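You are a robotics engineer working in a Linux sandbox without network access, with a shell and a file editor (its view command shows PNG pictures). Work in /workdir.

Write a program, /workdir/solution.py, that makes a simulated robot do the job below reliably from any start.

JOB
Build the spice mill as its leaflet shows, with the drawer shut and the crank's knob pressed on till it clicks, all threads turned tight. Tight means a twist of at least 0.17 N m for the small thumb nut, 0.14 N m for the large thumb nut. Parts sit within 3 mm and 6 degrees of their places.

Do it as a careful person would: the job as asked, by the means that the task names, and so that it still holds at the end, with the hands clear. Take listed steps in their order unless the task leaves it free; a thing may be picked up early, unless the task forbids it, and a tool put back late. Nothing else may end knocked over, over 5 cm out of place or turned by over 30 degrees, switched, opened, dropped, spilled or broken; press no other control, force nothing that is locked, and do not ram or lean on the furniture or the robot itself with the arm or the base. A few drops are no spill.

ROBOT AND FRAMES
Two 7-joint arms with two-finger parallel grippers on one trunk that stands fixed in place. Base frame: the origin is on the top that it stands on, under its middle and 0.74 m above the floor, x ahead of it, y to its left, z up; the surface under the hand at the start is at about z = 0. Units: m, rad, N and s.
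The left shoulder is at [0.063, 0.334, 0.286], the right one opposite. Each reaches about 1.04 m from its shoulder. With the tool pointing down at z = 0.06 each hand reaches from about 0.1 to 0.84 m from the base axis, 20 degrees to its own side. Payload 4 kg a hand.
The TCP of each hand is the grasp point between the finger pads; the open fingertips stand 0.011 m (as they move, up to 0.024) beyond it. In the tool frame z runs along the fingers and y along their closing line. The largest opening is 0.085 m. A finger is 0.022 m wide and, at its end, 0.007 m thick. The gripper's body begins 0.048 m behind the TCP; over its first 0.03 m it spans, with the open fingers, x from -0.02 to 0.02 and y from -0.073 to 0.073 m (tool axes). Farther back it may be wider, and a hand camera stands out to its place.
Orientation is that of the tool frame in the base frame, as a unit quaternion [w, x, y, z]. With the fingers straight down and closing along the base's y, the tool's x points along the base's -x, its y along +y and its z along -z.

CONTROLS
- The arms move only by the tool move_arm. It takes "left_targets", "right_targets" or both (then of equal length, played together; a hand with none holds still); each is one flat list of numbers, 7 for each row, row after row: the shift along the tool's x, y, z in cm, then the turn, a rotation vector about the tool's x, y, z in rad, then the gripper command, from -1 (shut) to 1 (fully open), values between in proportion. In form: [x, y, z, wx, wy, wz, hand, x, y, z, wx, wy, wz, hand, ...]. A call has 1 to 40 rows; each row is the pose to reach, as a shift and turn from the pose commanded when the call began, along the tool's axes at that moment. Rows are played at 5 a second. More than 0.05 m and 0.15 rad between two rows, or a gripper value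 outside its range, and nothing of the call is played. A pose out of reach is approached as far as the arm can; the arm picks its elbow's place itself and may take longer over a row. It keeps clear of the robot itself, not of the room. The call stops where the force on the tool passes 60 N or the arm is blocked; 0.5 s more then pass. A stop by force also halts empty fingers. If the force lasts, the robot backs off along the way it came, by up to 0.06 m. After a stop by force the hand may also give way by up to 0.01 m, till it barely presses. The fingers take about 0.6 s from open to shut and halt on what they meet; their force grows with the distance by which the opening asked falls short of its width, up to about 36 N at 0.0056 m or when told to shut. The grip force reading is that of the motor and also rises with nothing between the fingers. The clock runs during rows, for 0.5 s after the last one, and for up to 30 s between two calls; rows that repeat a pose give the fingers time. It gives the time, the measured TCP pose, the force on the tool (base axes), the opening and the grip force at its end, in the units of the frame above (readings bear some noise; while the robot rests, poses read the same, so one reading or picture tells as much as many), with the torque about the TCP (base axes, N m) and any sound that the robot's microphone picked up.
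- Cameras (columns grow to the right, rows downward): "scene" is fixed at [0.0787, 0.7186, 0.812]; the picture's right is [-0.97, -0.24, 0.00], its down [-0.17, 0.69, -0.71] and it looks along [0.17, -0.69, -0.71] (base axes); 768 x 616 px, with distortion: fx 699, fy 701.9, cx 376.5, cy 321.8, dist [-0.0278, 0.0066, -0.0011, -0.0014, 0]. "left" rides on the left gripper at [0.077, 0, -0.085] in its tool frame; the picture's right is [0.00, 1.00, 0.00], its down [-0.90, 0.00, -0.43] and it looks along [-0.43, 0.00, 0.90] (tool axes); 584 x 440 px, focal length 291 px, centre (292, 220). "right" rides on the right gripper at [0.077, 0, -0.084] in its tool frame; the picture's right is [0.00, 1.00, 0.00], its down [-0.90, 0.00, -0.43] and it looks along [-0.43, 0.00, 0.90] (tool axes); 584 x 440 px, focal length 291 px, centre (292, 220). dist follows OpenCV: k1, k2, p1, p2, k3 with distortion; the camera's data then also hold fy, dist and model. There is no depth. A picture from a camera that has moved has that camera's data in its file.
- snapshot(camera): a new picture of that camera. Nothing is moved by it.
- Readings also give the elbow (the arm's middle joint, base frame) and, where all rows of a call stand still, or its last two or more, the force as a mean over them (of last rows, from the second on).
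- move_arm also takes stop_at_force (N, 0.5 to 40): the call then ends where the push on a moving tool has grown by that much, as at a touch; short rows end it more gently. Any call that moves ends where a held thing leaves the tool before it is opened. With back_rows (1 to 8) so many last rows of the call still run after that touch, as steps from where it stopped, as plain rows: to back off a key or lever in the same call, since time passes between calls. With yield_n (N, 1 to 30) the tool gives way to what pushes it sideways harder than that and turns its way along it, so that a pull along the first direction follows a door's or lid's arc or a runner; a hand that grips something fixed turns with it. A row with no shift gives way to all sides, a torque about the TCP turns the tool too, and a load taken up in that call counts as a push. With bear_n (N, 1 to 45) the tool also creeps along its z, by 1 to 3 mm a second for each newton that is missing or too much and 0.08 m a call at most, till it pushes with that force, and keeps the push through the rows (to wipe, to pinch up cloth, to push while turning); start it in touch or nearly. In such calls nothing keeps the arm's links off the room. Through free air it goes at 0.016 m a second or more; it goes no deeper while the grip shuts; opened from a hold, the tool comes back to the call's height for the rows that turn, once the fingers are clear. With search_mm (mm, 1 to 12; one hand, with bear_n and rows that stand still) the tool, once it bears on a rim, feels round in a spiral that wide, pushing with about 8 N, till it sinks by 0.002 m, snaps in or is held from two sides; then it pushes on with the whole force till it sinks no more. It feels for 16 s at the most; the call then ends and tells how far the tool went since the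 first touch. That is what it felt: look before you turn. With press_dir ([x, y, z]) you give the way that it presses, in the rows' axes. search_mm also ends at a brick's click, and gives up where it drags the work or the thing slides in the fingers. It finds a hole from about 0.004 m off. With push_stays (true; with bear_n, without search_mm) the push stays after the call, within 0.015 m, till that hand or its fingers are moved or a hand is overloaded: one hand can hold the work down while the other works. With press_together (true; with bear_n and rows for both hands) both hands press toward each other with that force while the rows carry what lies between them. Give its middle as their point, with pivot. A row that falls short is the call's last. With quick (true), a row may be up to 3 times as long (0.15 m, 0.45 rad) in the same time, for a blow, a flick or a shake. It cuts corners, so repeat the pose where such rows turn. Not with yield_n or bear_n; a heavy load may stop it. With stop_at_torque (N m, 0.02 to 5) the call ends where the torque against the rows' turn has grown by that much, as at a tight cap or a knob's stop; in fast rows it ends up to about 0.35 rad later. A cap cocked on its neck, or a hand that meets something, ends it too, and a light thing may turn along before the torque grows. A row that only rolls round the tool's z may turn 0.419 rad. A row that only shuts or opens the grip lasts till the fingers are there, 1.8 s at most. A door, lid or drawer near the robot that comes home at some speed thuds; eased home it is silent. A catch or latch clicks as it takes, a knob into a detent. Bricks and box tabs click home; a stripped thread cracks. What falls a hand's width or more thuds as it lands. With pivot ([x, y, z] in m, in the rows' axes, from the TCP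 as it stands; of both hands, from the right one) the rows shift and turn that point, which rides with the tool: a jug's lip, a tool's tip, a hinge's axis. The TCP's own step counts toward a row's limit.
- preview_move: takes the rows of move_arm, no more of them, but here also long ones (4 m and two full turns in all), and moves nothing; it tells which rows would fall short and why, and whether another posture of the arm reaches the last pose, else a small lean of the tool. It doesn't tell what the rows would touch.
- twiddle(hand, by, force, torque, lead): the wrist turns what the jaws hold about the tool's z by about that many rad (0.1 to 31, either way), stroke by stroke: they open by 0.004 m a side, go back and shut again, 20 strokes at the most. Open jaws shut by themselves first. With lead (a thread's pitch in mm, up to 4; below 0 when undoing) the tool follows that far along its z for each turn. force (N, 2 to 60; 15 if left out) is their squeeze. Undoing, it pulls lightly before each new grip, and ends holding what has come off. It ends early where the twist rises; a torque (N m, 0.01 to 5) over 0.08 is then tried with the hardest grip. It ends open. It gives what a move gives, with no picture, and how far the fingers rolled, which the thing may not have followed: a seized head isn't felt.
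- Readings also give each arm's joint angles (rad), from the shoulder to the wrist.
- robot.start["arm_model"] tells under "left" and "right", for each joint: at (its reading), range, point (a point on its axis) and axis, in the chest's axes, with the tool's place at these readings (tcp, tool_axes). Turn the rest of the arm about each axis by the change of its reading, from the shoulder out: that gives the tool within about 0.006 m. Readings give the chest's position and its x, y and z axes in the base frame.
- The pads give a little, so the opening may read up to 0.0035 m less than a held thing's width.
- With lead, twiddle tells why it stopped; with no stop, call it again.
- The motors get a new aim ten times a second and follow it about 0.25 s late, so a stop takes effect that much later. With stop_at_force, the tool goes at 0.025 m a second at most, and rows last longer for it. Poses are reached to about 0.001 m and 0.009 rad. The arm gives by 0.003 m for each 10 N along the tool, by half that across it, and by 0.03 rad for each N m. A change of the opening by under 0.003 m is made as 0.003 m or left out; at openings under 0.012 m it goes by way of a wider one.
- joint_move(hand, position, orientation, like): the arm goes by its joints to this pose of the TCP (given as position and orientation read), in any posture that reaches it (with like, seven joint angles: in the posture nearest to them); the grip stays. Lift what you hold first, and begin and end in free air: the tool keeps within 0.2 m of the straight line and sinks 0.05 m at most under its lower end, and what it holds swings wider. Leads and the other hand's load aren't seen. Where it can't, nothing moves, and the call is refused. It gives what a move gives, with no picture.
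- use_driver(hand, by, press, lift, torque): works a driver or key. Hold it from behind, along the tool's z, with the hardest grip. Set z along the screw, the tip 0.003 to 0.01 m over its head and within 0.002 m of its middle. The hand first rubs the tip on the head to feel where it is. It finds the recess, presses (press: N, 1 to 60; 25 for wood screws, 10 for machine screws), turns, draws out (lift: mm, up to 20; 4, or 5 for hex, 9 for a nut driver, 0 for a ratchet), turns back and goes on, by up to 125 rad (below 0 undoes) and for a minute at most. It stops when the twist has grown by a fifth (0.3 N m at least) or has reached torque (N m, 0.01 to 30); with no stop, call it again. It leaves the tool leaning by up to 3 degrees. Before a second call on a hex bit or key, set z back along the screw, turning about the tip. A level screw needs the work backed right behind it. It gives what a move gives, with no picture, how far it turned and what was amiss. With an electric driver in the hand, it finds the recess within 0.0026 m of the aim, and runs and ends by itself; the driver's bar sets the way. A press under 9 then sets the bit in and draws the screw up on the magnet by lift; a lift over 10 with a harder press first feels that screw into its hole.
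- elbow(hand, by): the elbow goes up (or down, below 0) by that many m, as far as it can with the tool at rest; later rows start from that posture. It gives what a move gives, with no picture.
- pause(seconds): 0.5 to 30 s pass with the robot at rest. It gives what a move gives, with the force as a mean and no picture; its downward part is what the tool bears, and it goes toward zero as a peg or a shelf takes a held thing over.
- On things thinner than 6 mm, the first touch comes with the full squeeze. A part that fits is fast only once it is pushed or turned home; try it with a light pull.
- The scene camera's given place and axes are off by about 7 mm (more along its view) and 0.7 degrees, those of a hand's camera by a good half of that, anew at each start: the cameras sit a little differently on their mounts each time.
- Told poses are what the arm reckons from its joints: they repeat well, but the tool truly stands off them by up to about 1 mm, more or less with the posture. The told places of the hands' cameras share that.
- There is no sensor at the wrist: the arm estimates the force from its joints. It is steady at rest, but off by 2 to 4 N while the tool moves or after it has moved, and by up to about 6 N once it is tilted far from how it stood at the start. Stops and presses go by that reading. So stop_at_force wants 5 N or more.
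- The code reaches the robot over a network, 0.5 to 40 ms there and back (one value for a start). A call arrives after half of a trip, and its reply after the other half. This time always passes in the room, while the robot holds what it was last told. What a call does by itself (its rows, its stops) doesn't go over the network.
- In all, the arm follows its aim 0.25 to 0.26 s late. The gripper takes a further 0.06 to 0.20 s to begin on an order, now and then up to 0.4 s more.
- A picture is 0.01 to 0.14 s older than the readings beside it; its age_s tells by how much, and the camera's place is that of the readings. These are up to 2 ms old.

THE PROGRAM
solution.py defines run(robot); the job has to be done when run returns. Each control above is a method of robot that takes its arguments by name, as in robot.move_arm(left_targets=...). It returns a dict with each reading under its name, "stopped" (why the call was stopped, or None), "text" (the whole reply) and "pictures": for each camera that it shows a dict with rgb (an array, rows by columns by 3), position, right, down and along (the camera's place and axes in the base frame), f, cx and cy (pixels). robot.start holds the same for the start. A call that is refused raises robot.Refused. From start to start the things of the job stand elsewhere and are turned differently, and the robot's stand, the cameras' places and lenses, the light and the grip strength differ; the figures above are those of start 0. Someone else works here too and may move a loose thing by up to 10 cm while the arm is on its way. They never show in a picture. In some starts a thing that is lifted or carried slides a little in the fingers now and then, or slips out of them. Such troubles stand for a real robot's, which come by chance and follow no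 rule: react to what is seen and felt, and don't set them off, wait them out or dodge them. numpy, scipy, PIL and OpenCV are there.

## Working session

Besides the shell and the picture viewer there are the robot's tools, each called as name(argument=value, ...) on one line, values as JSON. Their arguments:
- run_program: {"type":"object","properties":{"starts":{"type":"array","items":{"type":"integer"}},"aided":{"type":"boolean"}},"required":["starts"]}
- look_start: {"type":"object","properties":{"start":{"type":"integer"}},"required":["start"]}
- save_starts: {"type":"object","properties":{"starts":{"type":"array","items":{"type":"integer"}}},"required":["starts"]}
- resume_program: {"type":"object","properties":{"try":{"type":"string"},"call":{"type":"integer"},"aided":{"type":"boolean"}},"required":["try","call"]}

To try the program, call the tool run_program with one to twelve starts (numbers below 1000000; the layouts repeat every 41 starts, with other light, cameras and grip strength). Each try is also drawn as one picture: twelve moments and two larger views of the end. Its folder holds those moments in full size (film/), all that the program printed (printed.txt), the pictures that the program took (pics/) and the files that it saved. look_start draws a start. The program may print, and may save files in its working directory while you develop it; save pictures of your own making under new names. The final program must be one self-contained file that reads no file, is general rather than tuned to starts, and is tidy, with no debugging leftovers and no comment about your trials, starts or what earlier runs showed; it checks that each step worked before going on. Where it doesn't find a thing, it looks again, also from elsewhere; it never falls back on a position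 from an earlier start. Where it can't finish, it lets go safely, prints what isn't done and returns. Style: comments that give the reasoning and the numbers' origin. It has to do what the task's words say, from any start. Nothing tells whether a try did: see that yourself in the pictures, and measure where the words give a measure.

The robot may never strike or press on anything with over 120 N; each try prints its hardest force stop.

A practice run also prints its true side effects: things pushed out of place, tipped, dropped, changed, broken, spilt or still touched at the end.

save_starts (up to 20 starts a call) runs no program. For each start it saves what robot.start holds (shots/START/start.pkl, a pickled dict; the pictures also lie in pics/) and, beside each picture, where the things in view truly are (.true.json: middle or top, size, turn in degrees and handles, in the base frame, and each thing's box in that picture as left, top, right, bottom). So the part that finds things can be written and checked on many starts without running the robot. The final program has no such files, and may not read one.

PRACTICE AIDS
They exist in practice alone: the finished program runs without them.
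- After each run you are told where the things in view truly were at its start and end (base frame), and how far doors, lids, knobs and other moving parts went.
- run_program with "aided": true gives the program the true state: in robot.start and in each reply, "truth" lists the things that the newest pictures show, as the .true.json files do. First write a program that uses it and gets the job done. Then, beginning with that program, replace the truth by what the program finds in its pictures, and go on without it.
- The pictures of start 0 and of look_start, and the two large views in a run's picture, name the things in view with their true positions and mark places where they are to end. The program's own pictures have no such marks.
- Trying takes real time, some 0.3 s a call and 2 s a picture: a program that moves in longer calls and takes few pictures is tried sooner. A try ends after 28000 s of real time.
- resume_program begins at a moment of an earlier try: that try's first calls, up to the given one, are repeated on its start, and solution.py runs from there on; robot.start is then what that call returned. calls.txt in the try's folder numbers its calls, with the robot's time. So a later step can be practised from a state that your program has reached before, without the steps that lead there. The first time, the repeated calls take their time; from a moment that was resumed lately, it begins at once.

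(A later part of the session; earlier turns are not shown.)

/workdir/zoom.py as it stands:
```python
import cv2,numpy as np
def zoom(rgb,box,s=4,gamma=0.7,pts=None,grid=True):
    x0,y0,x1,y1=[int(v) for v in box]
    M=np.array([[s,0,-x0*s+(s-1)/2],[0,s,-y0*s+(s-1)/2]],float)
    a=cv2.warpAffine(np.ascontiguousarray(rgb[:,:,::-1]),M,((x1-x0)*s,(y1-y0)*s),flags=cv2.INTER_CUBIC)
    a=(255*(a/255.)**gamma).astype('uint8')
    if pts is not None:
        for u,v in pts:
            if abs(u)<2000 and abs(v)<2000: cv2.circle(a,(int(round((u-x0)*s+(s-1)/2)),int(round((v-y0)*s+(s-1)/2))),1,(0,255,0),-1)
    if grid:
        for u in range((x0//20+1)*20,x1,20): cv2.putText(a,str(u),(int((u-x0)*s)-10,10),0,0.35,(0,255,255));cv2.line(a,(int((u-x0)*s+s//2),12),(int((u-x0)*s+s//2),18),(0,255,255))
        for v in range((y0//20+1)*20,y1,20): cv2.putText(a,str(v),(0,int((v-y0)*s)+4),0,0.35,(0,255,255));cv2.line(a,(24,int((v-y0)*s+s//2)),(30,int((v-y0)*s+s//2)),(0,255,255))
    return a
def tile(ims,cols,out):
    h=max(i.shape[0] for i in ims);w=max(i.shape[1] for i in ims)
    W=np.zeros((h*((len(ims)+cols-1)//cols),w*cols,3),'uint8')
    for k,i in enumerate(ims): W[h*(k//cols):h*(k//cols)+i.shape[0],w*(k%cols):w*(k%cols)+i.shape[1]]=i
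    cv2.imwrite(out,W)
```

```bash
cd /workdir && ls -la . src dev && cat src/10_geometry.py && cat src/20_shapes.py
```

```text
.:
total 180
drwxr-xr-x  9 agent agent  4096 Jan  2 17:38 .
drwxr-xr-x 22 root  root   4096 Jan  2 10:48 ..
-rw-r--r--  1 agent agent   746 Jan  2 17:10 cal.pkl
-rw-r--r--  1 agent agent  3008 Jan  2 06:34 cal.py
drwxr-xr-x  2 agent agent  4096 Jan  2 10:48 dev
-rw-r--r--  1 agent agent   691 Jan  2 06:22 geo.py
-rw-r--r--  1 agent agent  3228 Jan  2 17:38 lib.py
-rw-r--r--  1 agent agent     0 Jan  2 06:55 log.txt
-rw-r--r--  1 agent agent  2014 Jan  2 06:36 millfit.py
-rw-r--r--  1 agent agent   804 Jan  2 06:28 mont.py
-rw-r--r--  1 agent agent  3634 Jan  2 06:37 partfit.py
drwxr-xr-x  2 agent agent  4096 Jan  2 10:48 pics
-rw-r--r--  1 agent agent  1000 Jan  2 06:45 rectify.py
drwxr-xr-x 20 agent agent  4096 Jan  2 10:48 runs
drwxr-xr-x 42 agent agent  4096 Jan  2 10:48 shots
-rw-r--r--  1 agent agent 15419 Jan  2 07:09 solution.py
drwxr-xr-x  2 agent agent  4096 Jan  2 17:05 src
drwxr-xr-x  3 agent agent  4096 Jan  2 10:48 start0
-rw-r--r--  1 agent agent   439 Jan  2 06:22 stats.py
-rw-r--r--  1 agent agent   979 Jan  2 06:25 stats2.py
-rw-r--r--  1 agent agent  2144 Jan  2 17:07 strips.pkl
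-rw-r--r--  1 agent agent   436 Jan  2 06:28 t1.py
-rw-r--r--  1 agent agent  1470 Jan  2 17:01 t10.py
-rw-r--r--  1 agent agent   317 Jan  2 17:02 t11.py
-rw-r--r--  1 agent agent   515 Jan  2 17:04 t12.py
-rw-r--r--  1 agent agent   666 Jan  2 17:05 t13.py
-rw-r--r--  1 agent agent   408 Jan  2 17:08 t14.py
-rw-r--r--  1 agent agent   758 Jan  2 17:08 t15.py
-rw-r--r--  1 agent agent  2817 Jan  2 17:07 t16.py
-rw-r--r--  1 agent agent   716 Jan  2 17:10 t17.py
-rw-r--r--  1 agent agent   888 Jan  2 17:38 t18.py
-rw-r--r--  1 agent agent   936 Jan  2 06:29 t2.py
-rw-r--r--  1 agent agent   795 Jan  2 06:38 t3.py
-rw-r--r--  1 agent agent   311 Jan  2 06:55 t4.py
-rw-r--r--  1 agent agent   593 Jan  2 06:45 t5.py
-rw-r--r--  1 agent agent   595 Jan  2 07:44 t6.py
-rw-r--r--  1 agent agent   864 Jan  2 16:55 t7.py
-rw-r--r--  1 agent agent  1938 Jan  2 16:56 t8.py
-rw-r--r--  1 agent agent   233 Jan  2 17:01 t9.py
drwxr-xr-x  2 agent agent  4096 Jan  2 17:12 v
-rw-r--r--  1 agent agent  1170 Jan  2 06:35 zoom.py

dev:
total 64
drwxr-xr-x 2 agent agent 4096 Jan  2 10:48 .
drwxr-xr-x 9 agent agent 4096 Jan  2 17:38 ..
-rw-r--r-- 1 agent agent 3295 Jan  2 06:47 arm0.py
-rw-r--r-- 1 agent agent 2121 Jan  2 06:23 base.py
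-rw-r--r-- 1 agent agent 4865 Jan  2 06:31 base2.py
-rw-r--r-- 1 agent agent  808 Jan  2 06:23 e1.py
-rw-r--r-- 1 agent agent 1522 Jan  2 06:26 e2.py
-rw-r--r-- 1 agent agent  776 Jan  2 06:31 e3.py
-rw-r--r-- 1 agent agent  954 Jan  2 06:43 e4.py
-rw-r--r-- 1 agent agent 2325 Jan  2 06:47 e5.py
-rw-r--r-- 1 agent agent 6864 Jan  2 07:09 e6.py
-rw-r--r-- 1 agent agent 4449 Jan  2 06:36 fit0.py
-rw-r--r-- 1 agent agent 2080 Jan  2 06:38 kin.py

src:
total 52
drwxr-xr-x 2 agent agent  4096 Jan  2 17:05 .
drwxr-xr-x 9 agent agent  4096 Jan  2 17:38 ..
-rw-r--r-- 1 agent agent  3101 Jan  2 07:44 10_geometry.py
-rw-r--r-- 1 agent agent 10852 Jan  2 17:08 20_shapes.py
-rw-r--r-- 1 agent agent 16650 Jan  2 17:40 30_vision.py
-rw-r--r-- 1 agent agent  8129 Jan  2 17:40 40_scene.py
import itertools
from functools import cached_property, lru_cache

import cv2
import numpy as np
from scipy.spatial import ConvexHull
from scipy.spatial.transform import Rotation

PI = np.pi
MM = 0.001
UP = np.array([0.0, 0.0, 1.0])


# ---------------------------------------------------------------- geometry

def vec(*values):
    return np.array(values, float)


def norm(v):
    return np.linalg.norm(v, axis=-1)


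def wrap(angle, period=2 * PI):
    """The angle, brought into half a period either side of zero."""
    return (angle + period / 2) % period - period / 2


def spread(reach, step):
    """Evenly spaced values from -reach to reach, zero among them."""
    n = int(round(reach / step))
    return np.arange(-n, n + 1) * step


def headings(n):
    return np.arange(n) * 2 * PI / n


def heading(angle):
    return vec(np.cos(angle), np.sin(angle), 0)


def rot(rotation_vector):
    return cv2.Rodrigues(np.array(rotation_vector, float))[0]


def rot_vector(matrix):
    return Rotation.from_matrix(matrix).as_rotvec()


def rot_y(angle):
    return rot([0, angle, 0])


def rot_z(angle):
    return rot([0, 0, angle])


class Pose:
    """A rigid placement. `a * b` chains two, `a(points)` maps points into the outer frame."""

    def __init__(self, p=(0, 0, 0), R=None):
        self.p = np.array(p, float)
        self.R = np.eye(3) if R is None else R

    def __mul__(self, other):
        return Pose(self(other.p), self.R @ other.R)

    def __call__(self, points):
        return np.asarray(points, float) @ self.R.T + self.p

    def inverse(self):
        return Pose(-self.R.T @ self.p, self.R.T)

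    def shifted(self, by):
        return Pose(self.p + by, self.R)

    def raised(self, by):
        return self.shifted(by * UP)

    def at_height(self, z):
        return self.raised(z - self.p[2])

    def turned(self, rotation_vector, about=None):
        """Turned about an axis of the outer frame through `about` (default: its own origin)."""
        about = self.p if about is None else about
        turn = rot(rotation_vector)
        return Pose(about + turn @ (self.p - about), turn @ self.R)

    def nudged(self, six, about=None):
        """Shifted by the first three numbers and turned by the last three, in outer axes."""
        return self.turned(six[3:6], about).shifted(six[:3])

    def toward(self, other, share):
        turn = rot(share * rot_vector(self.R.T @ other.R))
        return Pose(self.p + share * (other.p - self.p), self.R @ turn)

    def angle_to(self, other):
        return norm(rot_vector(self.R.T @ other.R))

    @property
    def yaw(self):
        """Heading of the frame, read from its y axis: that stays level under a lean."""
        return np.arctan2(-self.R[0, 1], self.R[1, 1])


def tool_pose(p, yaw, lean=0.0):
    """Fingers down, the camera looking toward `yaw`.

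    `lean` tips the tool about its closing line; above zero the camera goes to the upper side.
    """
    return Pose(p, rot_z(yaw) @ rot_y(lean) @ np.diag([-1.0, 1.0, -1.0]))


def lean_of(tool):
    return np.arctan2(tool.R[2, 0], -tool.R[2, 2])


# ---------------------------------------------------------------- shapes
# The helpers below take millimetres and give metres. Sizes were measured on the parts with the
# hand camera and the jaws; a part's origin is the middle of its underside, on its axis.

def circle(radius, z, x=0, y=0, n=40):
    a = headings(n)
    return np.c_[x + radius * np.cos(a), y + radius * np.sin(a), np.full(n, z)] * MM


def lathe(*profile, x=0, y=0):
    """Corners of a convex turned body, from (radius, height) pairs."""
    return np.vstack([circle(radius, z, x, y) for radius, z in profile])


def box(xs, ys, zs):
    return np.array(list(itertools.product(xs, ys, zs))) * MM


def bevelled_box(xs, ys, zs, bevel=1.3):
    inset = [(a + bevel, b - bevel) for a, b in (xs, ys, zs)]
    return np.vstack([box(xs, inset[1], inset[2]), box(inset[0], ys, inset[2]),
                      box(inset[0], inset[1], zs)])


def plate(stations, height):
    """Corners of a flat plate, from (x, half width) pairs."""
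    return np.vstack([box([x], (-half, half), (0, height)) for x, half in stations])


def rectangle(xs, ys, z):
    return box(xs, ys, [z])[[0, 1, 3, 2]]


def square(half, z):
    return rectangle((-half, half), (-half, half), z)


class Solid:
    """A convex body with one finish."""

    def __init__(self, points, finish=''):
        self.points, self.finish = points, finish

    @cached_property
    def planes(self):
        return np.unique(ConvexHull(self.points).equations.round(6), axis=0)

    def hides(self, eye, points, skin):
        """Which points have this body, grown by `skin`, between them and the eye."""
        normals = self.planes[:, :3]
        outside = normals @ eye + self.planes[:, 3] - skin
        rate = (points - eye) @ normals.T
        crossing = -outside / np.where(np.abs(rate) < 1e-12, 1e-12, rate)
        enters = np.where(rate < 0, crossing, 0).max(1)
        leaves = np.where(rate < 0, 1, crossing).min(1)
        return enters < np.minimum(leaves, 1)


class Shape:
    """Convex bodies, and the rims on them that show as edges although they are no silhouette."""

    def __init__(self, solids, rims=()):
        self.solids, self.rims = solids, list(rims)
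        self.points = np.vstack([solid.points for solid in solids])
        self.middle = (self.points.min(0) + self.points.max(0)) / 2
        self.radius = norm(self.points - self.middle).max()
        self.height = self.points[:, 2].max()


class Hold:
    """A way to take a standing part, in its frame and in millimetres.

    width: between the jaws. floor: how low the fingertips may go. at: where the jaws' middle is.
    sides: the yaws at which the tool may stand (None: any). spare: the jaws' play on each side.
    """

    def __init__(self, width, floor, at=(0, 0), sides=None, spare=6):
        self.width, self.floor, self.at, self.sides = width * MM, floor * MM, vec(*at, 0) * MM, sides
        self.opening = min(width + 2 * spare, 85) * MM


class Kind(Shape):
    """A kind of part.

    turns: in how many yaws it is the same (0: in all). reversible: it has no upside.
    tilts: the angles at which it can rest, the one in which it is laid out first.
    waist: where along its axis to take it when it lies, and its width there (mm).
    """

    def __init__(self, name, solids, rims, holds, count=1, turns=0, reversible=False,
                 tilts=(0,), waist=None):
        super().__init__(solids, rims)
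        self.name, self.holds, self.count, self.turns = name, holds, count, turns
        self.reversible, self.tilts = reversible, tilts
        self.waist = None if waist is None else vec(*waist) * MM

    def resting(self, tilt):
        """Its pose on a level top, with its middle over the origin."""
        R = rot_y(tilt)
        return Pose(-np.r_[(R @ self.middle)[:2], (self.points @ R[2]).min()], R)


def tube(name, finish, radius, bore, height, floor, count=1):
    return Kind(name, [Solid(lathe((radius, 0), (radius, height)), finish)],
                [circle(bore, height), circle(bore, 0)], [Hold(2 * radius, floor)], count,
                reversible=True, tilts=(0, PI / 2), waist=(0.7 * height, 2 * radius))


def thumb_nut(name, radius, boss, bore, count):
    return Kind(name, [Solid(lathe((radius, 4.2), (radius, 14)), 'brass'),
                       Solid(lathe((boss, 0), (boss, 4.2)), 'brass')],
                [circle(bore, 14), circle(bore, 0)], [Hold(2 * radius, 3.5)], count,
                tilts=(0, PI / 2, PI), waist=(9, 2 * radius))


LOWER_BURR = tube('lower burr', 'steel', 22.5, 4.4, 14, 1.5)
BUSH = tube('copper bush', 'copper', 9, 4.4, 10, 1.5)
PILLAR = tube('pillar', 'steel', 9, 3.4, 36.5, 17, count=2)
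RING = tube('burr ring', 'green', 29, 24, 36, 17)
WASHER = tube('washer', 'red', 11, 3.4, 8, 1.5, count=2)
COLLAR = tube('collar', 'steel', 13, 4.4, 8, 1.5)
SMALL_NUT = thumb_nut('small thumb nut', 11.7, 7.5, 3.3, 2)
LARGE_NUT = thumb_nut('large thumb nut', 16.7, 9.5, 4.3, 1)
# Fallen over, the upper burr rests on its disc and its square, 10 degrees past level.
UPPER_BURR = Kind(
    'upper burr',
    [Solid(lathe((22.5, 0), (22.5, 16)), 'steel'), Solid(lathe((10, 16), (10, 85)), 'steel'),
     Solid(box((-7, 7), (-7, 7), (85, 102)), 'steel')],
    [circle(4.4, 102), square(7, 102)], [Hold(14, 86.5, sides=headings(4))],
    turns=4, tilts=(0, np.radians(100)), waist=(55, 20))
HOPPER = Kind(
    'hopper',
    [Solid(lathe((18, 8.3), (40, 39), (40, 45)), 'brass'),
     Solid(plate([(-90, 9), (-22, 27), (22, 27), (90, 9)], 8.3), 'black')],
    [circle(37, 45), circle(3.5, 8.3, x=78), circle(3.5, 8.3, x=-78)], [Hold(80, 28)], turns=2)
LID = Kind(
    'lid',
    [Solid(lathe((42, 5.5), (42, 10)), 'wood'), Solid(lathe((17, 10), (17, 22)), 'wood'),
     Solid(lathe((35, 0), (35, 5.5)), 'wood')],
    [circle(10.8, 22)], [Hold(34, 11.5)])
CRANK = Kind(
    'crank',
    [Solid(plate([(-12.8, 7), (-5, 13.5), (3, 13.5), (89.7, 7.9), (94, 3.8)], 7.7), 'black'),
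     Solid(lathe((13.5, 7.7), (13.5, 15.6)), 'black'),
     Solid(lathe((3.7, 7.7), (3.7, 26.5), (2.7, 27.5), x=85), 'steel')],
    [square(7.5, 15.6)], [Hold(27, 1.5, sides=headings(2))], turns=1)
# The drawer's x runs from its knob to its back, so that in the mill it has the mill's yaw. It is
# held across its width, or by its front above the knob, which lets the tool lean sideways.
DRAWER = Kind(
    'drawer',
    [Solid(box((-24, 46), (-27.5, 27.5), (0, 34)), 'wood'),
     Solid(box((-30, -24), (-27.7, 27.7), (0, 38.5)), 'wood'),
     Solid(lathe((8, -46), (8, -37))[:, [2, 0, 1]] + 21 * MM * UP, 'brass')],
    [rectangle((-24, 42.4), (-23.9, 23.9), 34)],
    [Hold(55.4, 18, (-22, 0), headings(2)), Hold(6, 30, (-27, 0), headings(2) + PI / 2, spare=4)],
    turns=1)
KNOB = Kind(
    'knob', [Solid(lathe((8.9, 0), (12.8, 12.6), (12.6, 28.6), (8.7, 34)), 'walnut')],
    [circle(3.8, 0)], [Hold(25.6, 14)], tilts=(PI / 2, 0, PI), waist=(20.5, 25.6))

# Large and distinct parts come first: they are found first and can't be taken for small ones.
KINDS = [HOPPER, DRAWER, LID, RING, CRANK, UPPER_BURR, LOWER_BURR, LARGE_NUT, KNOB, WASHER,
         SMALL_NUT, BUSH, PILLAR, COLLAR]

# The mill's frame lies on the table under the centre rod; its drawer opens toward -x.
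STUD_Y, ROD_TOP, STUD_TOP, DECK = 78 * MM, 202.7 * MM, 129.6 * MM, 66 * MM
MILL = Shape(
    [Solid(bevelled_box((-43.8, 43.8), (-93.8, 93.8), (54.3, 66.3)), 'walnut'),
     Solid(bevelled_box((-49.7, 49.7), (-111.7, 111.7), (0, 12.5)), 'walnut'),
     Solid(box((-40, 40), (-90, 90), (12.5, 54.3)), 'walnut'),
     Solid(lathe((4, 66.3), (4, 201.5), (3, 202.7)))]
    + [Solid(lathe((3, 66.3), (3, 128.5), (2, 129.6), y=y)) for y in (-78, 78)])
# An A3 card that leans back by 30 degrees behind the mill; its frame is under its lower edge.
LEAFLET = Shape([Solid(np.vstack([box((0, 1), (-210, 210), [3]),
                                  box((149, 150), (-210, 210), [261])]), 'paper')])
# The edge of the kitchen counter's top, which runs along the table's right side.
COUNTER_EDGE = Shape([Solid(box((-200, 250), (-1, 0), (130, 170)))])

# The light side faces of the wide open pads, in the tool frame: a mark for the hand camera.
PAD_SIDES = Shape([Solid(box((10.9, 11), ys, (-25.1, 9))) for ys in ((44.3, 49.4), (-49.4, -44.3))])


def fingertip(gap):
    """How far the fingertips reach beyond the TCP: they swing on 57 mm links."""
    return 11 * MM + np.sqrt((57.15 * MM) ** 2 - (gap / 2 - 5 * MM) ** 2) - 43.6 * MM


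def loft(near, far):
    """Points on a block with two rectangular ends, each (x range, y range, z), 6 mm apart."""
    a, b = (rectangle(*end)[:, None] for end in (near, far))
    rings = a + (b - a) * np.linspace(0, 1, int(norm(b - a).max() / 0.006) + 2)[:, None]
    share = np.linspace(0, 1, int(norm(a - np.roll(a, 1, 0)).max() / 0.006) + 2)[:, None]
    sides = rings[:, :, None] + (np.roll(rings, 1, 0) - rings)[:, :, None] * share
    ends = sides[0, [0, -1], :, None] * share + sides[2, [0, -1], ::-1, None] * (1 - share)
    return np.vstack([sides.reshape(-1, 3), ends.reshape(-1, 3)])


class Gripper:
    """The hand at one opening, in the tool frame."""

    def __init__(self, gap):
        y, tip = gap / 2 / MM, fingertip(gap) / MM
        pad, wide = (-11, 11), (-19.5, 19.5)
        finger = [loft((pad, (y, y + 7), tip), (pad, (y, y + 7), tip - 38)),
                  loft((pad, (y + 7, y + 12.5), tip - 8), (pad, (y + 7, y + 12.5), tip - 40))]
        links = [loft((wide, (y + 1, y + 13), tip - 38), (wide, (7, 19), -65)),
                 loft(((-16, 16), (y + 10, y + 32), tip - 44), (wide, (30, 64 + y / 4), -62)),
                 loft((wide, (30, 64 + y / 4), -62), (wide, (30, 64 + y / 4), -85))]
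        body = [loft(((-15, 15), (-25, 25), -48), ((-15, 15), (-40, 40), -102)),
                loft(((-56, -31), (-16, 16), -83), ((-56, -31), (-16, 16), -125)),    # cable box
                loft(((80, 95), (-15, 15), -83), ((64, 103), (-15, 15), -102)),       # camera
                loft(((64, 103), (-15, 15), -102), ((38, 78), (-15, 15), -127)),      # its stalk
                loft(((36, 86), (-46, 46), -144), ((36, 86), (-46, 46), -168))]       # vision bar
        body += [circle(radius, -102, n=32) for radius in (23, 31)]
        body += [circle(39, -h, n=32) for h in range(102, 260, 8)]
        body += [circle(55, -h, n=32) for h in range(260, 360, 12)]                   # wrist
        finger, links = ([p * (1, side, 1) for p in pieces for side in (1, -1)]
                         for pieces in (finger, links))
        self.pieces = finger + links
        self.fingers, self.body = np.vstack(finger), np.vstack(links + body)
        self.points = np.vstack([self.fingers, self.body])


@lru_cache(maxsize=None)
def gripper_at(millimetres):
    return Gripper(millimetres * MM)


def gripper(gap):
    return gripper_at(round(gap / MM))
```

```bash
cd /workdir && cat src/30_vision.py
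```

```text
# ---------------------------------------------------------------- pictures

class Camera:
    """How the hand camera truly sits: its told place, corrected by `fix` (shift, turn)."""

    TOLD = Pose(vec(78.0, 1.8, -84.6) * MM, rot_y(-0.4445) @ rot_z(PI / 2))

    def __init__(self):
        self.fix = np.zeros(6)
        self.slack = 15     # px by which the fingers may show off their place; less once calibrated
        self.table = None   # the bare table's tint in this light; colours are judged against it


def tint(rgb):
    """Log ratios red to green and green to blue, which shade hardly changes, and log brightness."""
    level = np.log(rgb + 6)
    return np.dstack([level[..., 0] - level[..., 1], level[..., 1] - level[..., 2], level.mean(2)])


# Hue (degrees), its tolerance and the least saturation of each finish, in the plane of the two
# ratios with the table at zero. Measured on the parts; steel and black have no hue.
HUES = {'red': (12, 12, 0.6), 'walnut': (36, 16, 0.15), 'copper': (42, 13, 0.3),
        'wood': (57, 10, 0.25), 'brass': (78, 17, 0.45), 'green': (140, 40, 0.08)}


def disc(radius):
    return cv2.getStructuringElement(cv2.MORPH_ELLIPSE, (2 * radius + 1,) * 2)


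def look_up(image, pixels):
    """Interpolated values of an image at an array of (column, row); zero outside it."""
    shape = pixels.shape[:-1] + image.shape[2:]
    if not pixels.size:
        return np.zeros(shape, image.dtype)
    grid = np.ascontiguousarray(pixels, 'f4').reshape(-1, pixels.shape[-2], 2)
    return cv2.remap(image, grid, None, cv2.INTER_LINEAR).reshape(shape)


class Outline:
    """Sample points on a shape's visible edges: in its frame, in the picture, and their normals."""

    def __init__(self, points, pixels, normals, finishes, share=1.0):
        self.points, self.pixels, self.normals = points, pixels, normals
        self.finishes, self.share = finishes, share

    def only(self, keep):
        return Outline(self.points[keep], self.pixels[keep], self.normals[keep],
                       self.finishes[keep], keep.mean() if keep.size else 0.0)


class View:
    """One picture of the hand camera."""

    def __init__(self, picture, camera, gap):
        self.camera, self.gap = camera, gap
        self.f, self.centre = picture['f'], vec(picture['cx'], picture['cy']) - 0.5
        u, _, v = np.linalg.svd(np.array([picture[k] for k in ('right', 'down', 'along')]).T)
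        self.told = Pose(picture['position'], u @ v)
        self.tool = self.told * Camera.TOLD.inverse()
        self.smooth = cv2.GaussianBlur(picture['rgb'].astype('f4'), (0, 0), 0.7)
        self.refresh()

    def refresh(self):
        """Take over the camera's present correction, and mask what the fingers cover."""
        self.eye = self.told * Pose().nudged(self.camera.fix)
        self.open = np.ones(self.smooth.shape[:2], np.uint8)
        self.open[:2] = self.open[-2:] = self.open[:, :2] = self.open[:, -2:] = 0
        fingers = [self.tool(piece) for piece in gripper(self.gap).pieces]
        self.open = self.without(fingers, self.camera.slack)

    def without(self, bodies, slack):
        """The open part of the picture, less these convex bodies and `slack` px round them."""
        covered = np.zeros_like(self.open)
        for points in bodies:
            seen = (points - self.eye.p) @ self.eye.R
            if seen[:, 2].max() > 0.01:
                hull = cv2.convexHull(self.pixels(seen).round().astype('i4'))
                cv2.fillConvexPoly(covered, hull, 1)
        return self.open * (1 - cv2.dilate(covered, disc(slack)))

    def pixels(self, seen):
        return seen[..., :2] / np.maximum(seen[..., 2:], 0.01) * self.f + self.centre

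    def project(self, points):
        return self.pixels((points - self.eye.p) @ self.eye.R)

    def faces(self, point, radius):
        """Whether any of a ball can be in the picture."""
        seen = (point - self.eye.p) @ self.eye.R
        return (np.abs(seen[:2]) < seen[2] * self.centre / self.f + 1.4 * radius).all()

    def edges(self, shape, pose, eye=None, most=500):
        """The edges that `shape` would show at `pose` if nothing else were in the way."""
        seen = (eye or self.eye).inverse() * pose
        loops = [solid.points[cv2.convexHull(self.pixels(seen(solid.points)).astype('f4'),
                                             returnPoints=False)[:, 0]]
                 for solid in shape.solids] + shape.rims
        finishes = [solid.finish for solid in shape.solids] + [''] * len(shape.rims)
        finishes = np.repeat(finishes, [len(loop) for loop in loops])
        starts, ends = np.vstack(loops), np.vstack([np.roll(loop, -1, 0) for loop in loops])
        along = self.pixels(seen(ends)) - self.pixels(seen(starts))
        lengths = norm(along) + 1e-9
        total = np.cumsum(lengths)
        marks = np.arange(0, total[-1], max(2.0, total[-1] / most))
        i = np.searchsorted(total, marks)
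        points = ends[i] + (starts[i] - ends[i]) * ((total[i] - marks) / lengths[i])[:, None]
        own = np.ones(len(i), bool)
        for solid in shape.solids:
            own &= ~solid.hides(seen.inverse().p, points, -0.25 * MM)
        outward = along[i][:, ::-1] * (1, -1) / lengths[i, None]
        return Outline(points, self.pixels(seen(points)), outward, finishes[i]).only(own)

    def outline(self, shape, pose, screens=(), eye=None, outer=False):
        """Those edges, less what the fingers or the things in `screens` hide.

        With `outer`, only the silhouette of the whole: it is the one edge that a wide search
        can't mix up with its neighbours.
        """
        eye = eye or self.eye
        edges = self.edges(shape, pose, eye)
        keep = (look_up(self.open, edges.pixels) > 0) | (shape is PAD_SIDES)
        if outer:
            beside = np.c_[(edges.pixels + 2 * edges.normals - self.centre) / self.f, keep * 0 + 1]
            into = pose.inverse() * eye
            for solid in shape.solids:
                keep &= ~solid.hides(into.p, into(beside), 0)
        for other in screens:
            if in_line(eye.p, pose(shape.middle), shape.radius, other):
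                into = other.pose.inverse()
                points = (into * pose)(edges.points)
                for solid in other.shape.solids:
                    keep[keep] = ~solid.hides(into(eye.p), points[keep], 0.8 * MM)
        return edges.only(keep)

    @cached_property
    def grain(self):
        """Edge directions as a doubled-angle field: length 1 on a clear edge, 0 on a plain face."""
        level = np.log(self.smooth + 30)
        dx, dy = (cv2.Sobel(level, -1, *order) / 8 for order in ((1, 0), (0, 1)))
        power = (dx * dx + dy * dy).sum(2)
        faint = max(6 * np.median(power), 0.03 ** 2)
        field = np.dstack([(dx * dx - dy * dy).sum(2), 2 * (dx * dy).sum(2)])
        return field / (power + faint)[..., None].astype('f4')

    @cached_property
    def soft_grain(self):
        return cv2.GaussianBlur(self.grain, (0, 0), 1.5)

    @cached_property
    def colours(self):
        """For each finish, where the picture could show it; and where it shows bare table."""
        a, b, level = np.moveaxis(tint(self.smooth) - self.camera.table, -1, 0)
        hue, saturation = np.degrees(np.arctan2(b, a)), np.hypot(a, b)
        maps = {name: (np.abs(hue - middle) < tolerance) & (saturation > least)
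                for name, (middle, tolerance, least) in HUES.items()}
        maps['steel'] = saturation < 0.2
        maps['black'] = (saturation < 0.2) & (level < -0.2)
        maps['paper'] = (saturation < 0.3) & (level > 0)
        # Bare table is grey and smooth over a large area; a steel face is grey and smooth too, but
        # its edge cuts it off from the rest.
        plain = (saturation < 0.2) & (level > -1.1) & (norm(self.soft_grain) < 0.3)
        plain = cv2.morphologyEx(plain.astype('u1'), cv2.MORPH_OPEN, disc(2))
        _, labels, sizes, _ = cv2.connectedComponentsWithStats(plain, connectivity=4)
        maps['table'] = (plain > 0) & (sizes[labels, cv2.CC_STAT_AREA] > 2500)
        return {name: where.astype('f4') for name, where in maps.items()}

    def agreement(self, outline, pixels, mask, grain):
        """How well an outline, drawn at `pixels` (any number of times), fits edges and colours.

        Gives the fit, from 0 to 1, and the share of the outline that lies in `mask`.
        """
        nx, ny = outline.normals.T
        shown = look_up(mask, pixels).astype('f4')
        field = look_up(grain, pixels)
        aligned = (shown * field[..., 0]) @ (nx * nx - ny * ny) + (shown * field[..., 1]) @ (2 * nx * ny)
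        inside = pixels - (2.5 * outline.normals).astype('f4')
        coloured = sum((shown * look_up(self.colours[finish], inside)) @ (outline.finishes == finish)
                       for finish in set(outline.finishes) - {''})
        edge = aligned / (shown.sum(-1) + 1)
        colour = (coloured + 1) / (shown @ (outline.finishes != '') + 2)
        return np.maximum(edge, 0) * np.minimum(0.3 + colour, 1), shown.mean(-1)

    def edge_offsets(self, outline, reach):
        """Along each normal, how far off the best edge within `reach` px is, and how strong."""
        steps = spread(reach + 1, 0.5)
        across = outline.pixels[:, None] + outline.normals[:, None] * steps[:, None]
        profile = look_up(self.smooth, across)
        slope, steps = norm(profile[:, 2:] - profile[:, :-2]), steps[2:-2]
        before, here, after = slope[:, :-2], slope[:, 1:-1], slope[:, 2:]
        merit = here * (here >= before) * (here >= after) * np.exp(-0.5 * (steps / reach) ** 2)
        best = np.arange(len(merit)), merit.argmax(1)
        a, b, c = before[best], here[best], after[best]
        between = np.clip(0.25 * (a - c) / np.minimum(a - 2 * b + c, -1e-6), -0.5, 0.5)
        return steps[best[1]] + between, merit[best]


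def in_line(eye, middle, radius, other):
    """Whether `other` can overlap a ball, as seen from the eye."""
    a, b = middle - eye, other.middle - eye
    return norm(a / norm(a) - b / norm(b)) < 1.1 * (radius / norm(a) + other.shape.radius / norm(b))


class Thing:
    """A shape somewhere in the base frame."""

    def __init__(self, shape, pose):
        self.shape, self.pose = shape, pose

    @property
    def middle(self):
        return self.pose(self.shape.middle)

    @property
    def bodies(self):
        return [self.pose(solid.points) for solid in self.shape.solids]


def adjust(sights, doubt, reaches):
    """Move models onto the edges in pictures (Gauss-Newton, with outliers weighted down).

    A sight is (view, shape, screens, used, place); place(x) gives the camera's pose and the
    shape's, and depends on the numbers x[used]. `doubt` is how far each number may be from zero.
    `reaches` are the search widths, in px, of the rounds.
    """
    x = np.zeros(len(doubt))
    for reach in reaches:
        stiffness, pull = np.diag(1 / doubt ** 2), -x / doubt ** 2
        for view, shape, screens, used, place in sights:
            eye, pose = place(x)
            outline = view.outline(shape, pose, screens, eye, outer=reach > 3 or shape is MILL)
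            if len(outline.points) < 8:
                continue
            offsets, strength = view.edge_offsets(outline, reach)
            slopes = []
            for k in used:
                eye, pose = place(x + 1e-5 * (np.arange(len(x)) == k))
                moved = view.pixels((eye.inverse() * pose)(outline.points)) - outline.pixels
                slopes.append((moved * outline.normals).sum(1) / 1e-5)
            # A slope of 12 grey levels a pixel counts as a full edge, good to 0.7 px.
            weight = (np.minimum(strength / 12, 1) / 0.7) ** 2 / (1 + (offsets / (0.3 * reach)) ** 2)
            slopes = np.array(slopes)
            stiffness[np.ix_(used, used)] += (slopes * weight) @ slopes.T
            pull[used] += (slopes * weight) @ offsets
        x = x + np.linalg.solve(stiffness, pull)
    return x



def freedoms(shifts=(), turns=()):
    """Ways in which a fit may move a thing; the length of each is how far it is expected to."""
    return np.array([np.r_[way, 0, 0, 0] for way in shifts] + [np.r_[0, 0, 0, way] for way in turns])


ON_TABLE = freedoms([(5 * MM, 0, 0), (0, 5 * MM, 0)], [(0, 0, 0.15)])


def fit(shape, pose, views, screens, free=ON_TABLE, reaches=(4, 3, 2, 1.5)):
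    """The pose near `pose` at which the shape lies best on the edges in these pictures."""
    middle = pose(shape.middle)

    def placer(view):
        return lambda x: (view.eye, pose.nudged(x @ free, middle))

    sights = [(view, shape, screens, range(len(free)), placer(view))
              for view in views if view.faces(middle, shape.radius)]
    return pose.nudged(adjust(sights, np.ones(len(free)), reaches) @ free, middle)


def match(shape, pose, views, screens):
    """How well the pictures show the shape at `pose` (0 to 1), and how many times over they should."""
    total, shown = 0.0, 0.0
    for view in views:
        if view.faces(pose(shape.middle), shape.radius):
            outline = view.outline(shape, pose, screens)
            if len(outline.points) >= 8:
                quality, _ = view.agreement(outline, outline.pixels, view.open, view.grain)
                total, shown = total + quality * outline.share, shown + outline.share
    return total / (shown + 0.05), shown


def scan(shape, pose, shifts, views, masks):
    """A quick, soft `match` of the shape at many small shifts from `pose`."""
    total, shown = np.zeros(len(shifts)), np.zeros(len(shifts))
    for view, mask in zip(views, masks):
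        if view.faces(pose(shape.middle), shape.radius + norm(shifts).max()):
            edges = view.edges(shape, pose, most=100)
            seen = ((view.eye.inverse() * pose)(edges.points).T.astype('f4')[:, None]
                    + (shifts @ view.eye.R).T.astype('f4')[:, :, None])
            pixels = np.dstack([seen[k] / np.maximum(seen[2], 0.01) * view.f + float(view.centre[k])
                                for k in (0, 1)])
            quality, share = view.agreement(edges, pixels, mask, view.soft_grain)
            total, shown = total + quality * share, shown + share
    return total / (shown + 0.4)


def level_shifts(reach, step):
    return np.array([(x, y, 0) for x in spread(reach, step) for y in spread(reach, step)])


SPOT = 20 * MM      # each of the `spots` stands for the places this far round it


def spots(finish, height, size, zone, views, masks, most):
    """Places in `zone` (x range, y range) that show a patch of this finish, at this height."""
    step = 4 * MM
    cells = np.stack(np.meshgrid(*(np.arange(*ends, step) for ends in zone), [height]), -1)[:, :, 0]
    total, shown = np.zeros(cells.shape[:2]), np.zeros(cells.shape[:2])
    for view, mask in zip(views, masks):
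        pixels = view.project(cells)
        total += look_up(view.colours[finish] * (1 - view.colours['table']) * mask, pixels)
        shown += look_up(mask, pixels)
    # What stands out from its surroundings counts: a wide area of the same colour is no part.
    near, far = (cv2.GaussianBlur(total / (shown + 0.2), (0, 0), width / step)
                 for width in (0.6 * size, size + 12 * MM))
    evidence, found = near - far, []
    while len(found) < most and evidence.max() > 0.05:
        found.append(cells[np.unravel_index(evidence.argmax(), evidence.shape)])
        evidence[np.abs(cells - found[-1]).max(-1) < SPOT] = 0
    return [spot * (1, 1, 0) for spot in found]


def best_fits(shape, starts, shifts, views, masks, screens, most=5, reaches=(5, 3, 2, 1.5)):
    """Scan round each group of poses, fit the best few closely: (quality, pose), best first."""
    leads = []
    for group in starts:
        scores = np.array([scan(shape, pose, shifts, views, masks) for pose in group])
        for _ in range(min(2, len(group))):     # a part may pass for itself turned end for end
            i, j = np.unravel_index(scores.argmax(), scores.shape)
            leads.append((scores[i, j], group[i].shifted(shifts[j])))
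            scores[[group[i].angle_to(pose) < 1.2 for pose in group]] = -1
    fits = []
    for score, pose in sorted(leads, key=lambda lead: -lead[0]):
        if len(fits) < most and score > 0.04 and not any(
                norm(pose.p - other.p) < 5 * MM and pose.angle_to(other) < 0.3 for _, other in fits):
            pose = fit(shape, pose, views, screens, reaches=reaches)
            quality, shown = match(shape, pose, views, screens)
            fits.append((quality * min(1, shown / 0.6), pose))
    return sorted(fits, key=lambda found: -found[0])
```

```bash
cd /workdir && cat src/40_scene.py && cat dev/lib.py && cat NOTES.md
```

```text
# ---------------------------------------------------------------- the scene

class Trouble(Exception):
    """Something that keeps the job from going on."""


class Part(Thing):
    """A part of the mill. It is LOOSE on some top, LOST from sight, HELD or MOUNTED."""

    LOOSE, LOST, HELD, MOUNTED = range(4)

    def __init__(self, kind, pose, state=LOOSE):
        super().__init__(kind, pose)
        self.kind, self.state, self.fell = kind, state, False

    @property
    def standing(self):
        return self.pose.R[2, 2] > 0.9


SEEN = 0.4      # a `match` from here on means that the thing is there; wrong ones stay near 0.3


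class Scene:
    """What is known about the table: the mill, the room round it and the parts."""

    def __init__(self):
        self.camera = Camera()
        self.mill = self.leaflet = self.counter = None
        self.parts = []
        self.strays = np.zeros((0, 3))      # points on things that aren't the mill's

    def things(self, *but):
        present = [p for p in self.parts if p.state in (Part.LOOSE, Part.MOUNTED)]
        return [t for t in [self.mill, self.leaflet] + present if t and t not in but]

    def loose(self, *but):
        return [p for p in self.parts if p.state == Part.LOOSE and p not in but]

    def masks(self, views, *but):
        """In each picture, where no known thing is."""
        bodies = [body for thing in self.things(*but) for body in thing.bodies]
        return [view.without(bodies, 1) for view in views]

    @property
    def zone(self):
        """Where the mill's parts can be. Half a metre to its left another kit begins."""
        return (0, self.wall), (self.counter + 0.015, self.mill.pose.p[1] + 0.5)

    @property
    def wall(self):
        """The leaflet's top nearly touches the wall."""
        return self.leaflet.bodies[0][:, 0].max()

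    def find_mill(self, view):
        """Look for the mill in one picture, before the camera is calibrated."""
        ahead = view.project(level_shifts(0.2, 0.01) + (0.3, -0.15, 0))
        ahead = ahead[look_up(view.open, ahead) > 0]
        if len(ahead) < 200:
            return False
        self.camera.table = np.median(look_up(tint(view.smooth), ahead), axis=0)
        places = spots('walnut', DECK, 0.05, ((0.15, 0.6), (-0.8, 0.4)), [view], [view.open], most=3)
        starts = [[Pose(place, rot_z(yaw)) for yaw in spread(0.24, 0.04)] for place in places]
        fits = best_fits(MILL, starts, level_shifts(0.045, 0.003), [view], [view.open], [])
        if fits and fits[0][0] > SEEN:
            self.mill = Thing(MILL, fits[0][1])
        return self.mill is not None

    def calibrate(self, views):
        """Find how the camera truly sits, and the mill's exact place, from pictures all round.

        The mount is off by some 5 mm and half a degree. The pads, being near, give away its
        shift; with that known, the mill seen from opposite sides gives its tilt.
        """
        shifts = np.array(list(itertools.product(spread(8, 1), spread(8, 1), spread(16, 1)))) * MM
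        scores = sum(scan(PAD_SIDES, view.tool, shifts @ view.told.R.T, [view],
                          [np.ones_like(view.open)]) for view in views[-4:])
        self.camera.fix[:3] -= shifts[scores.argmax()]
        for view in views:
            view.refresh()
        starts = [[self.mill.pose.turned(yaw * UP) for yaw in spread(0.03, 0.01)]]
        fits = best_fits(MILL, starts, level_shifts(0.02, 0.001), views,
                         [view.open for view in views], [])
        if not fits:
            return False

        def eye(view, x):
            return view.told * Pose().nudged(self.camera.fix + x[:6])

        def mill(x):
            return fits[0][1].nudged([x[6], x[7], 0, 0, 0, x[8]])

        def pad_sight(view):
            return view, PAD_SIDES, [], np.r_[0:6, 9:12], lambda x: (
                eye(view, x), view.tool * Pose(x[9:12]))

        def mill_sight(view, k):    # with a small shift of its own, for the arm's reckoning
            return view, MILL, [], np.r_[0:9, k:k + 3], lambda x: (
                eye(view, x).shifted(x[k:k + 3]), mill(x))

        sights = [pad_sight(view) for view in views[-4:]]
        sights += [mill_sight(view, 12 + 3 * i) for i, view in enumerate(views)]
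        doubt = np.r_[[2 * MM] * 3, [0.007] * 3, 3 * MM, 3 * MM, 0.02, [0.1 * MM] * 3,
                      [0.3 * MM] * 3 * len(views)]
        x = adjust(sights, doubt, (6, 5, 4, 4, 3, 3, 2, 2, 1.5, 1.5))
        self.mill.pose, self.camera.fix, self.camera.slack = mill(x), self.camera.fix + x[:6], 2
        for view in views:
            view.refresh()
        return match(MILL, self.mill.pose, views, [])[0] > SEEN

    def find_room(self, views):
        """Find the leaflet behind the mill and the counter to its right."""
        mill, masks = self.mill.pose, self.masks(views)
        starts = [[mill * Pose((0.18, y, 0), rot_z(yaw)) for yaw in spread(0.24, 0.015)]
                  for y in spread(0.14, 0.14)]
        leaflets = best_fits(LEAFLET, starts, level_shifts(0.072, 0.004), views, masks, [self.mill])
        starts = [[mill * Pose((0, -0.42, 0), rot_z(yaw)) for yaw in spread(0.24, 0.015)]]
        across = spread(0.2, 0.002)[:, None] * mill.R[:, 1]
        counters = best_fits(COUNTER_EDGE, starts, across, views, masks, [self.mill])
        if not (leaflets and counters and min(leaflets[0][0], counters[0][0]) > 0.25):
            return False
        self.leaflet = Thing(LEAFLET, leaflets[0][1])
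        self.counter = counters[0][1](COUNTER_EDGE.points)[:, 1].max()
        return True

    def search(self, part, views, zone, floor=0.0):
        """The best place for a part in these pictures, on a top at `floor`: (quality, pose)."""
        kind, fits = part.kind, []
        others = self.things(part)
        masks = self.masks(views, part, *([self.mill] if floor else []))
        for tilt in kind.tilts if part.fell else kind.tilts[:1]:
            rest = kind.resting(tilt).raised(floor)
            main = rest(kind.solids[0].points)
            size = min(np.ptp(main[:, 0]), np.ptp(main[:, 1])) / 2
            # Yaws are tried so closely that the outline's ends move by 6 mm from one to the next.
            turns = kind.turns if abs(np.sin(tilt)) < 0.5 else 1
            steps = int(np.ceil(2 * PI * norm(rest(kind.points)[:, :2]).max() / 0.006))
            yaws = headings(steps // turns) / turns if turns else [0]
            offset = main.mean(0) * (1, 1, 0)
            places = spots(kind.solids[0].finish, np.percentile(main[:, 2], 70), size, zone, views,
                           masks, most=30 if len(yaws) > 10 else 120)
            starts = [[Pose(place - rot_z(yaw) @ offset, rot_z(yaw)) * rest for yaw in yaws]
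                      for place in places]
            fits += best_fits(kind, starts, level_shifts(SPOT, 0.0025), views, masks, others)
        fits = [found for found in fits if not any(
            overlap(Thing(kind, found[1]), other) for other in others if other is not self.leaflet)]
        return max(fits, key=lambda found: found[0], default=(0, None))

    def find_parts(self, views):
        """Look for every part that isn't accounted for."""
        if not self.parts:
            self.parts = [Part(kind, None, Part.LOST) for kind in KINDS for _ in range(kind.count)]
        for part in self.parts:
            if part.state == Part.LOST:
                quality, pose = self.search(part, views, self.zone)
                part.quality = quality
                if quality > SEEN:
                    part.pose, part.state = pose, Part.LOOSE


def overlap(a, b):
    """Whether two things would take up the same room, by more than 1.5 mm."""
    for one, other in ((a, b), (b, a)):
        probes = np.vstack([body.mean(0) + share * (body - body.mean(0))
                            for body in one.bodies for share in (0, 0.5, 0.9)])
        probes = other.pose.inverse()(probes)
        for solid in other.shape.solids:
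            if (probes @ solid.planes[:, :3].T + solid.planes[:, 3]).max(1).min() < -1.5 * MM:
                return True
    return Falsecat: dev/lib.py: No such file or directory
```

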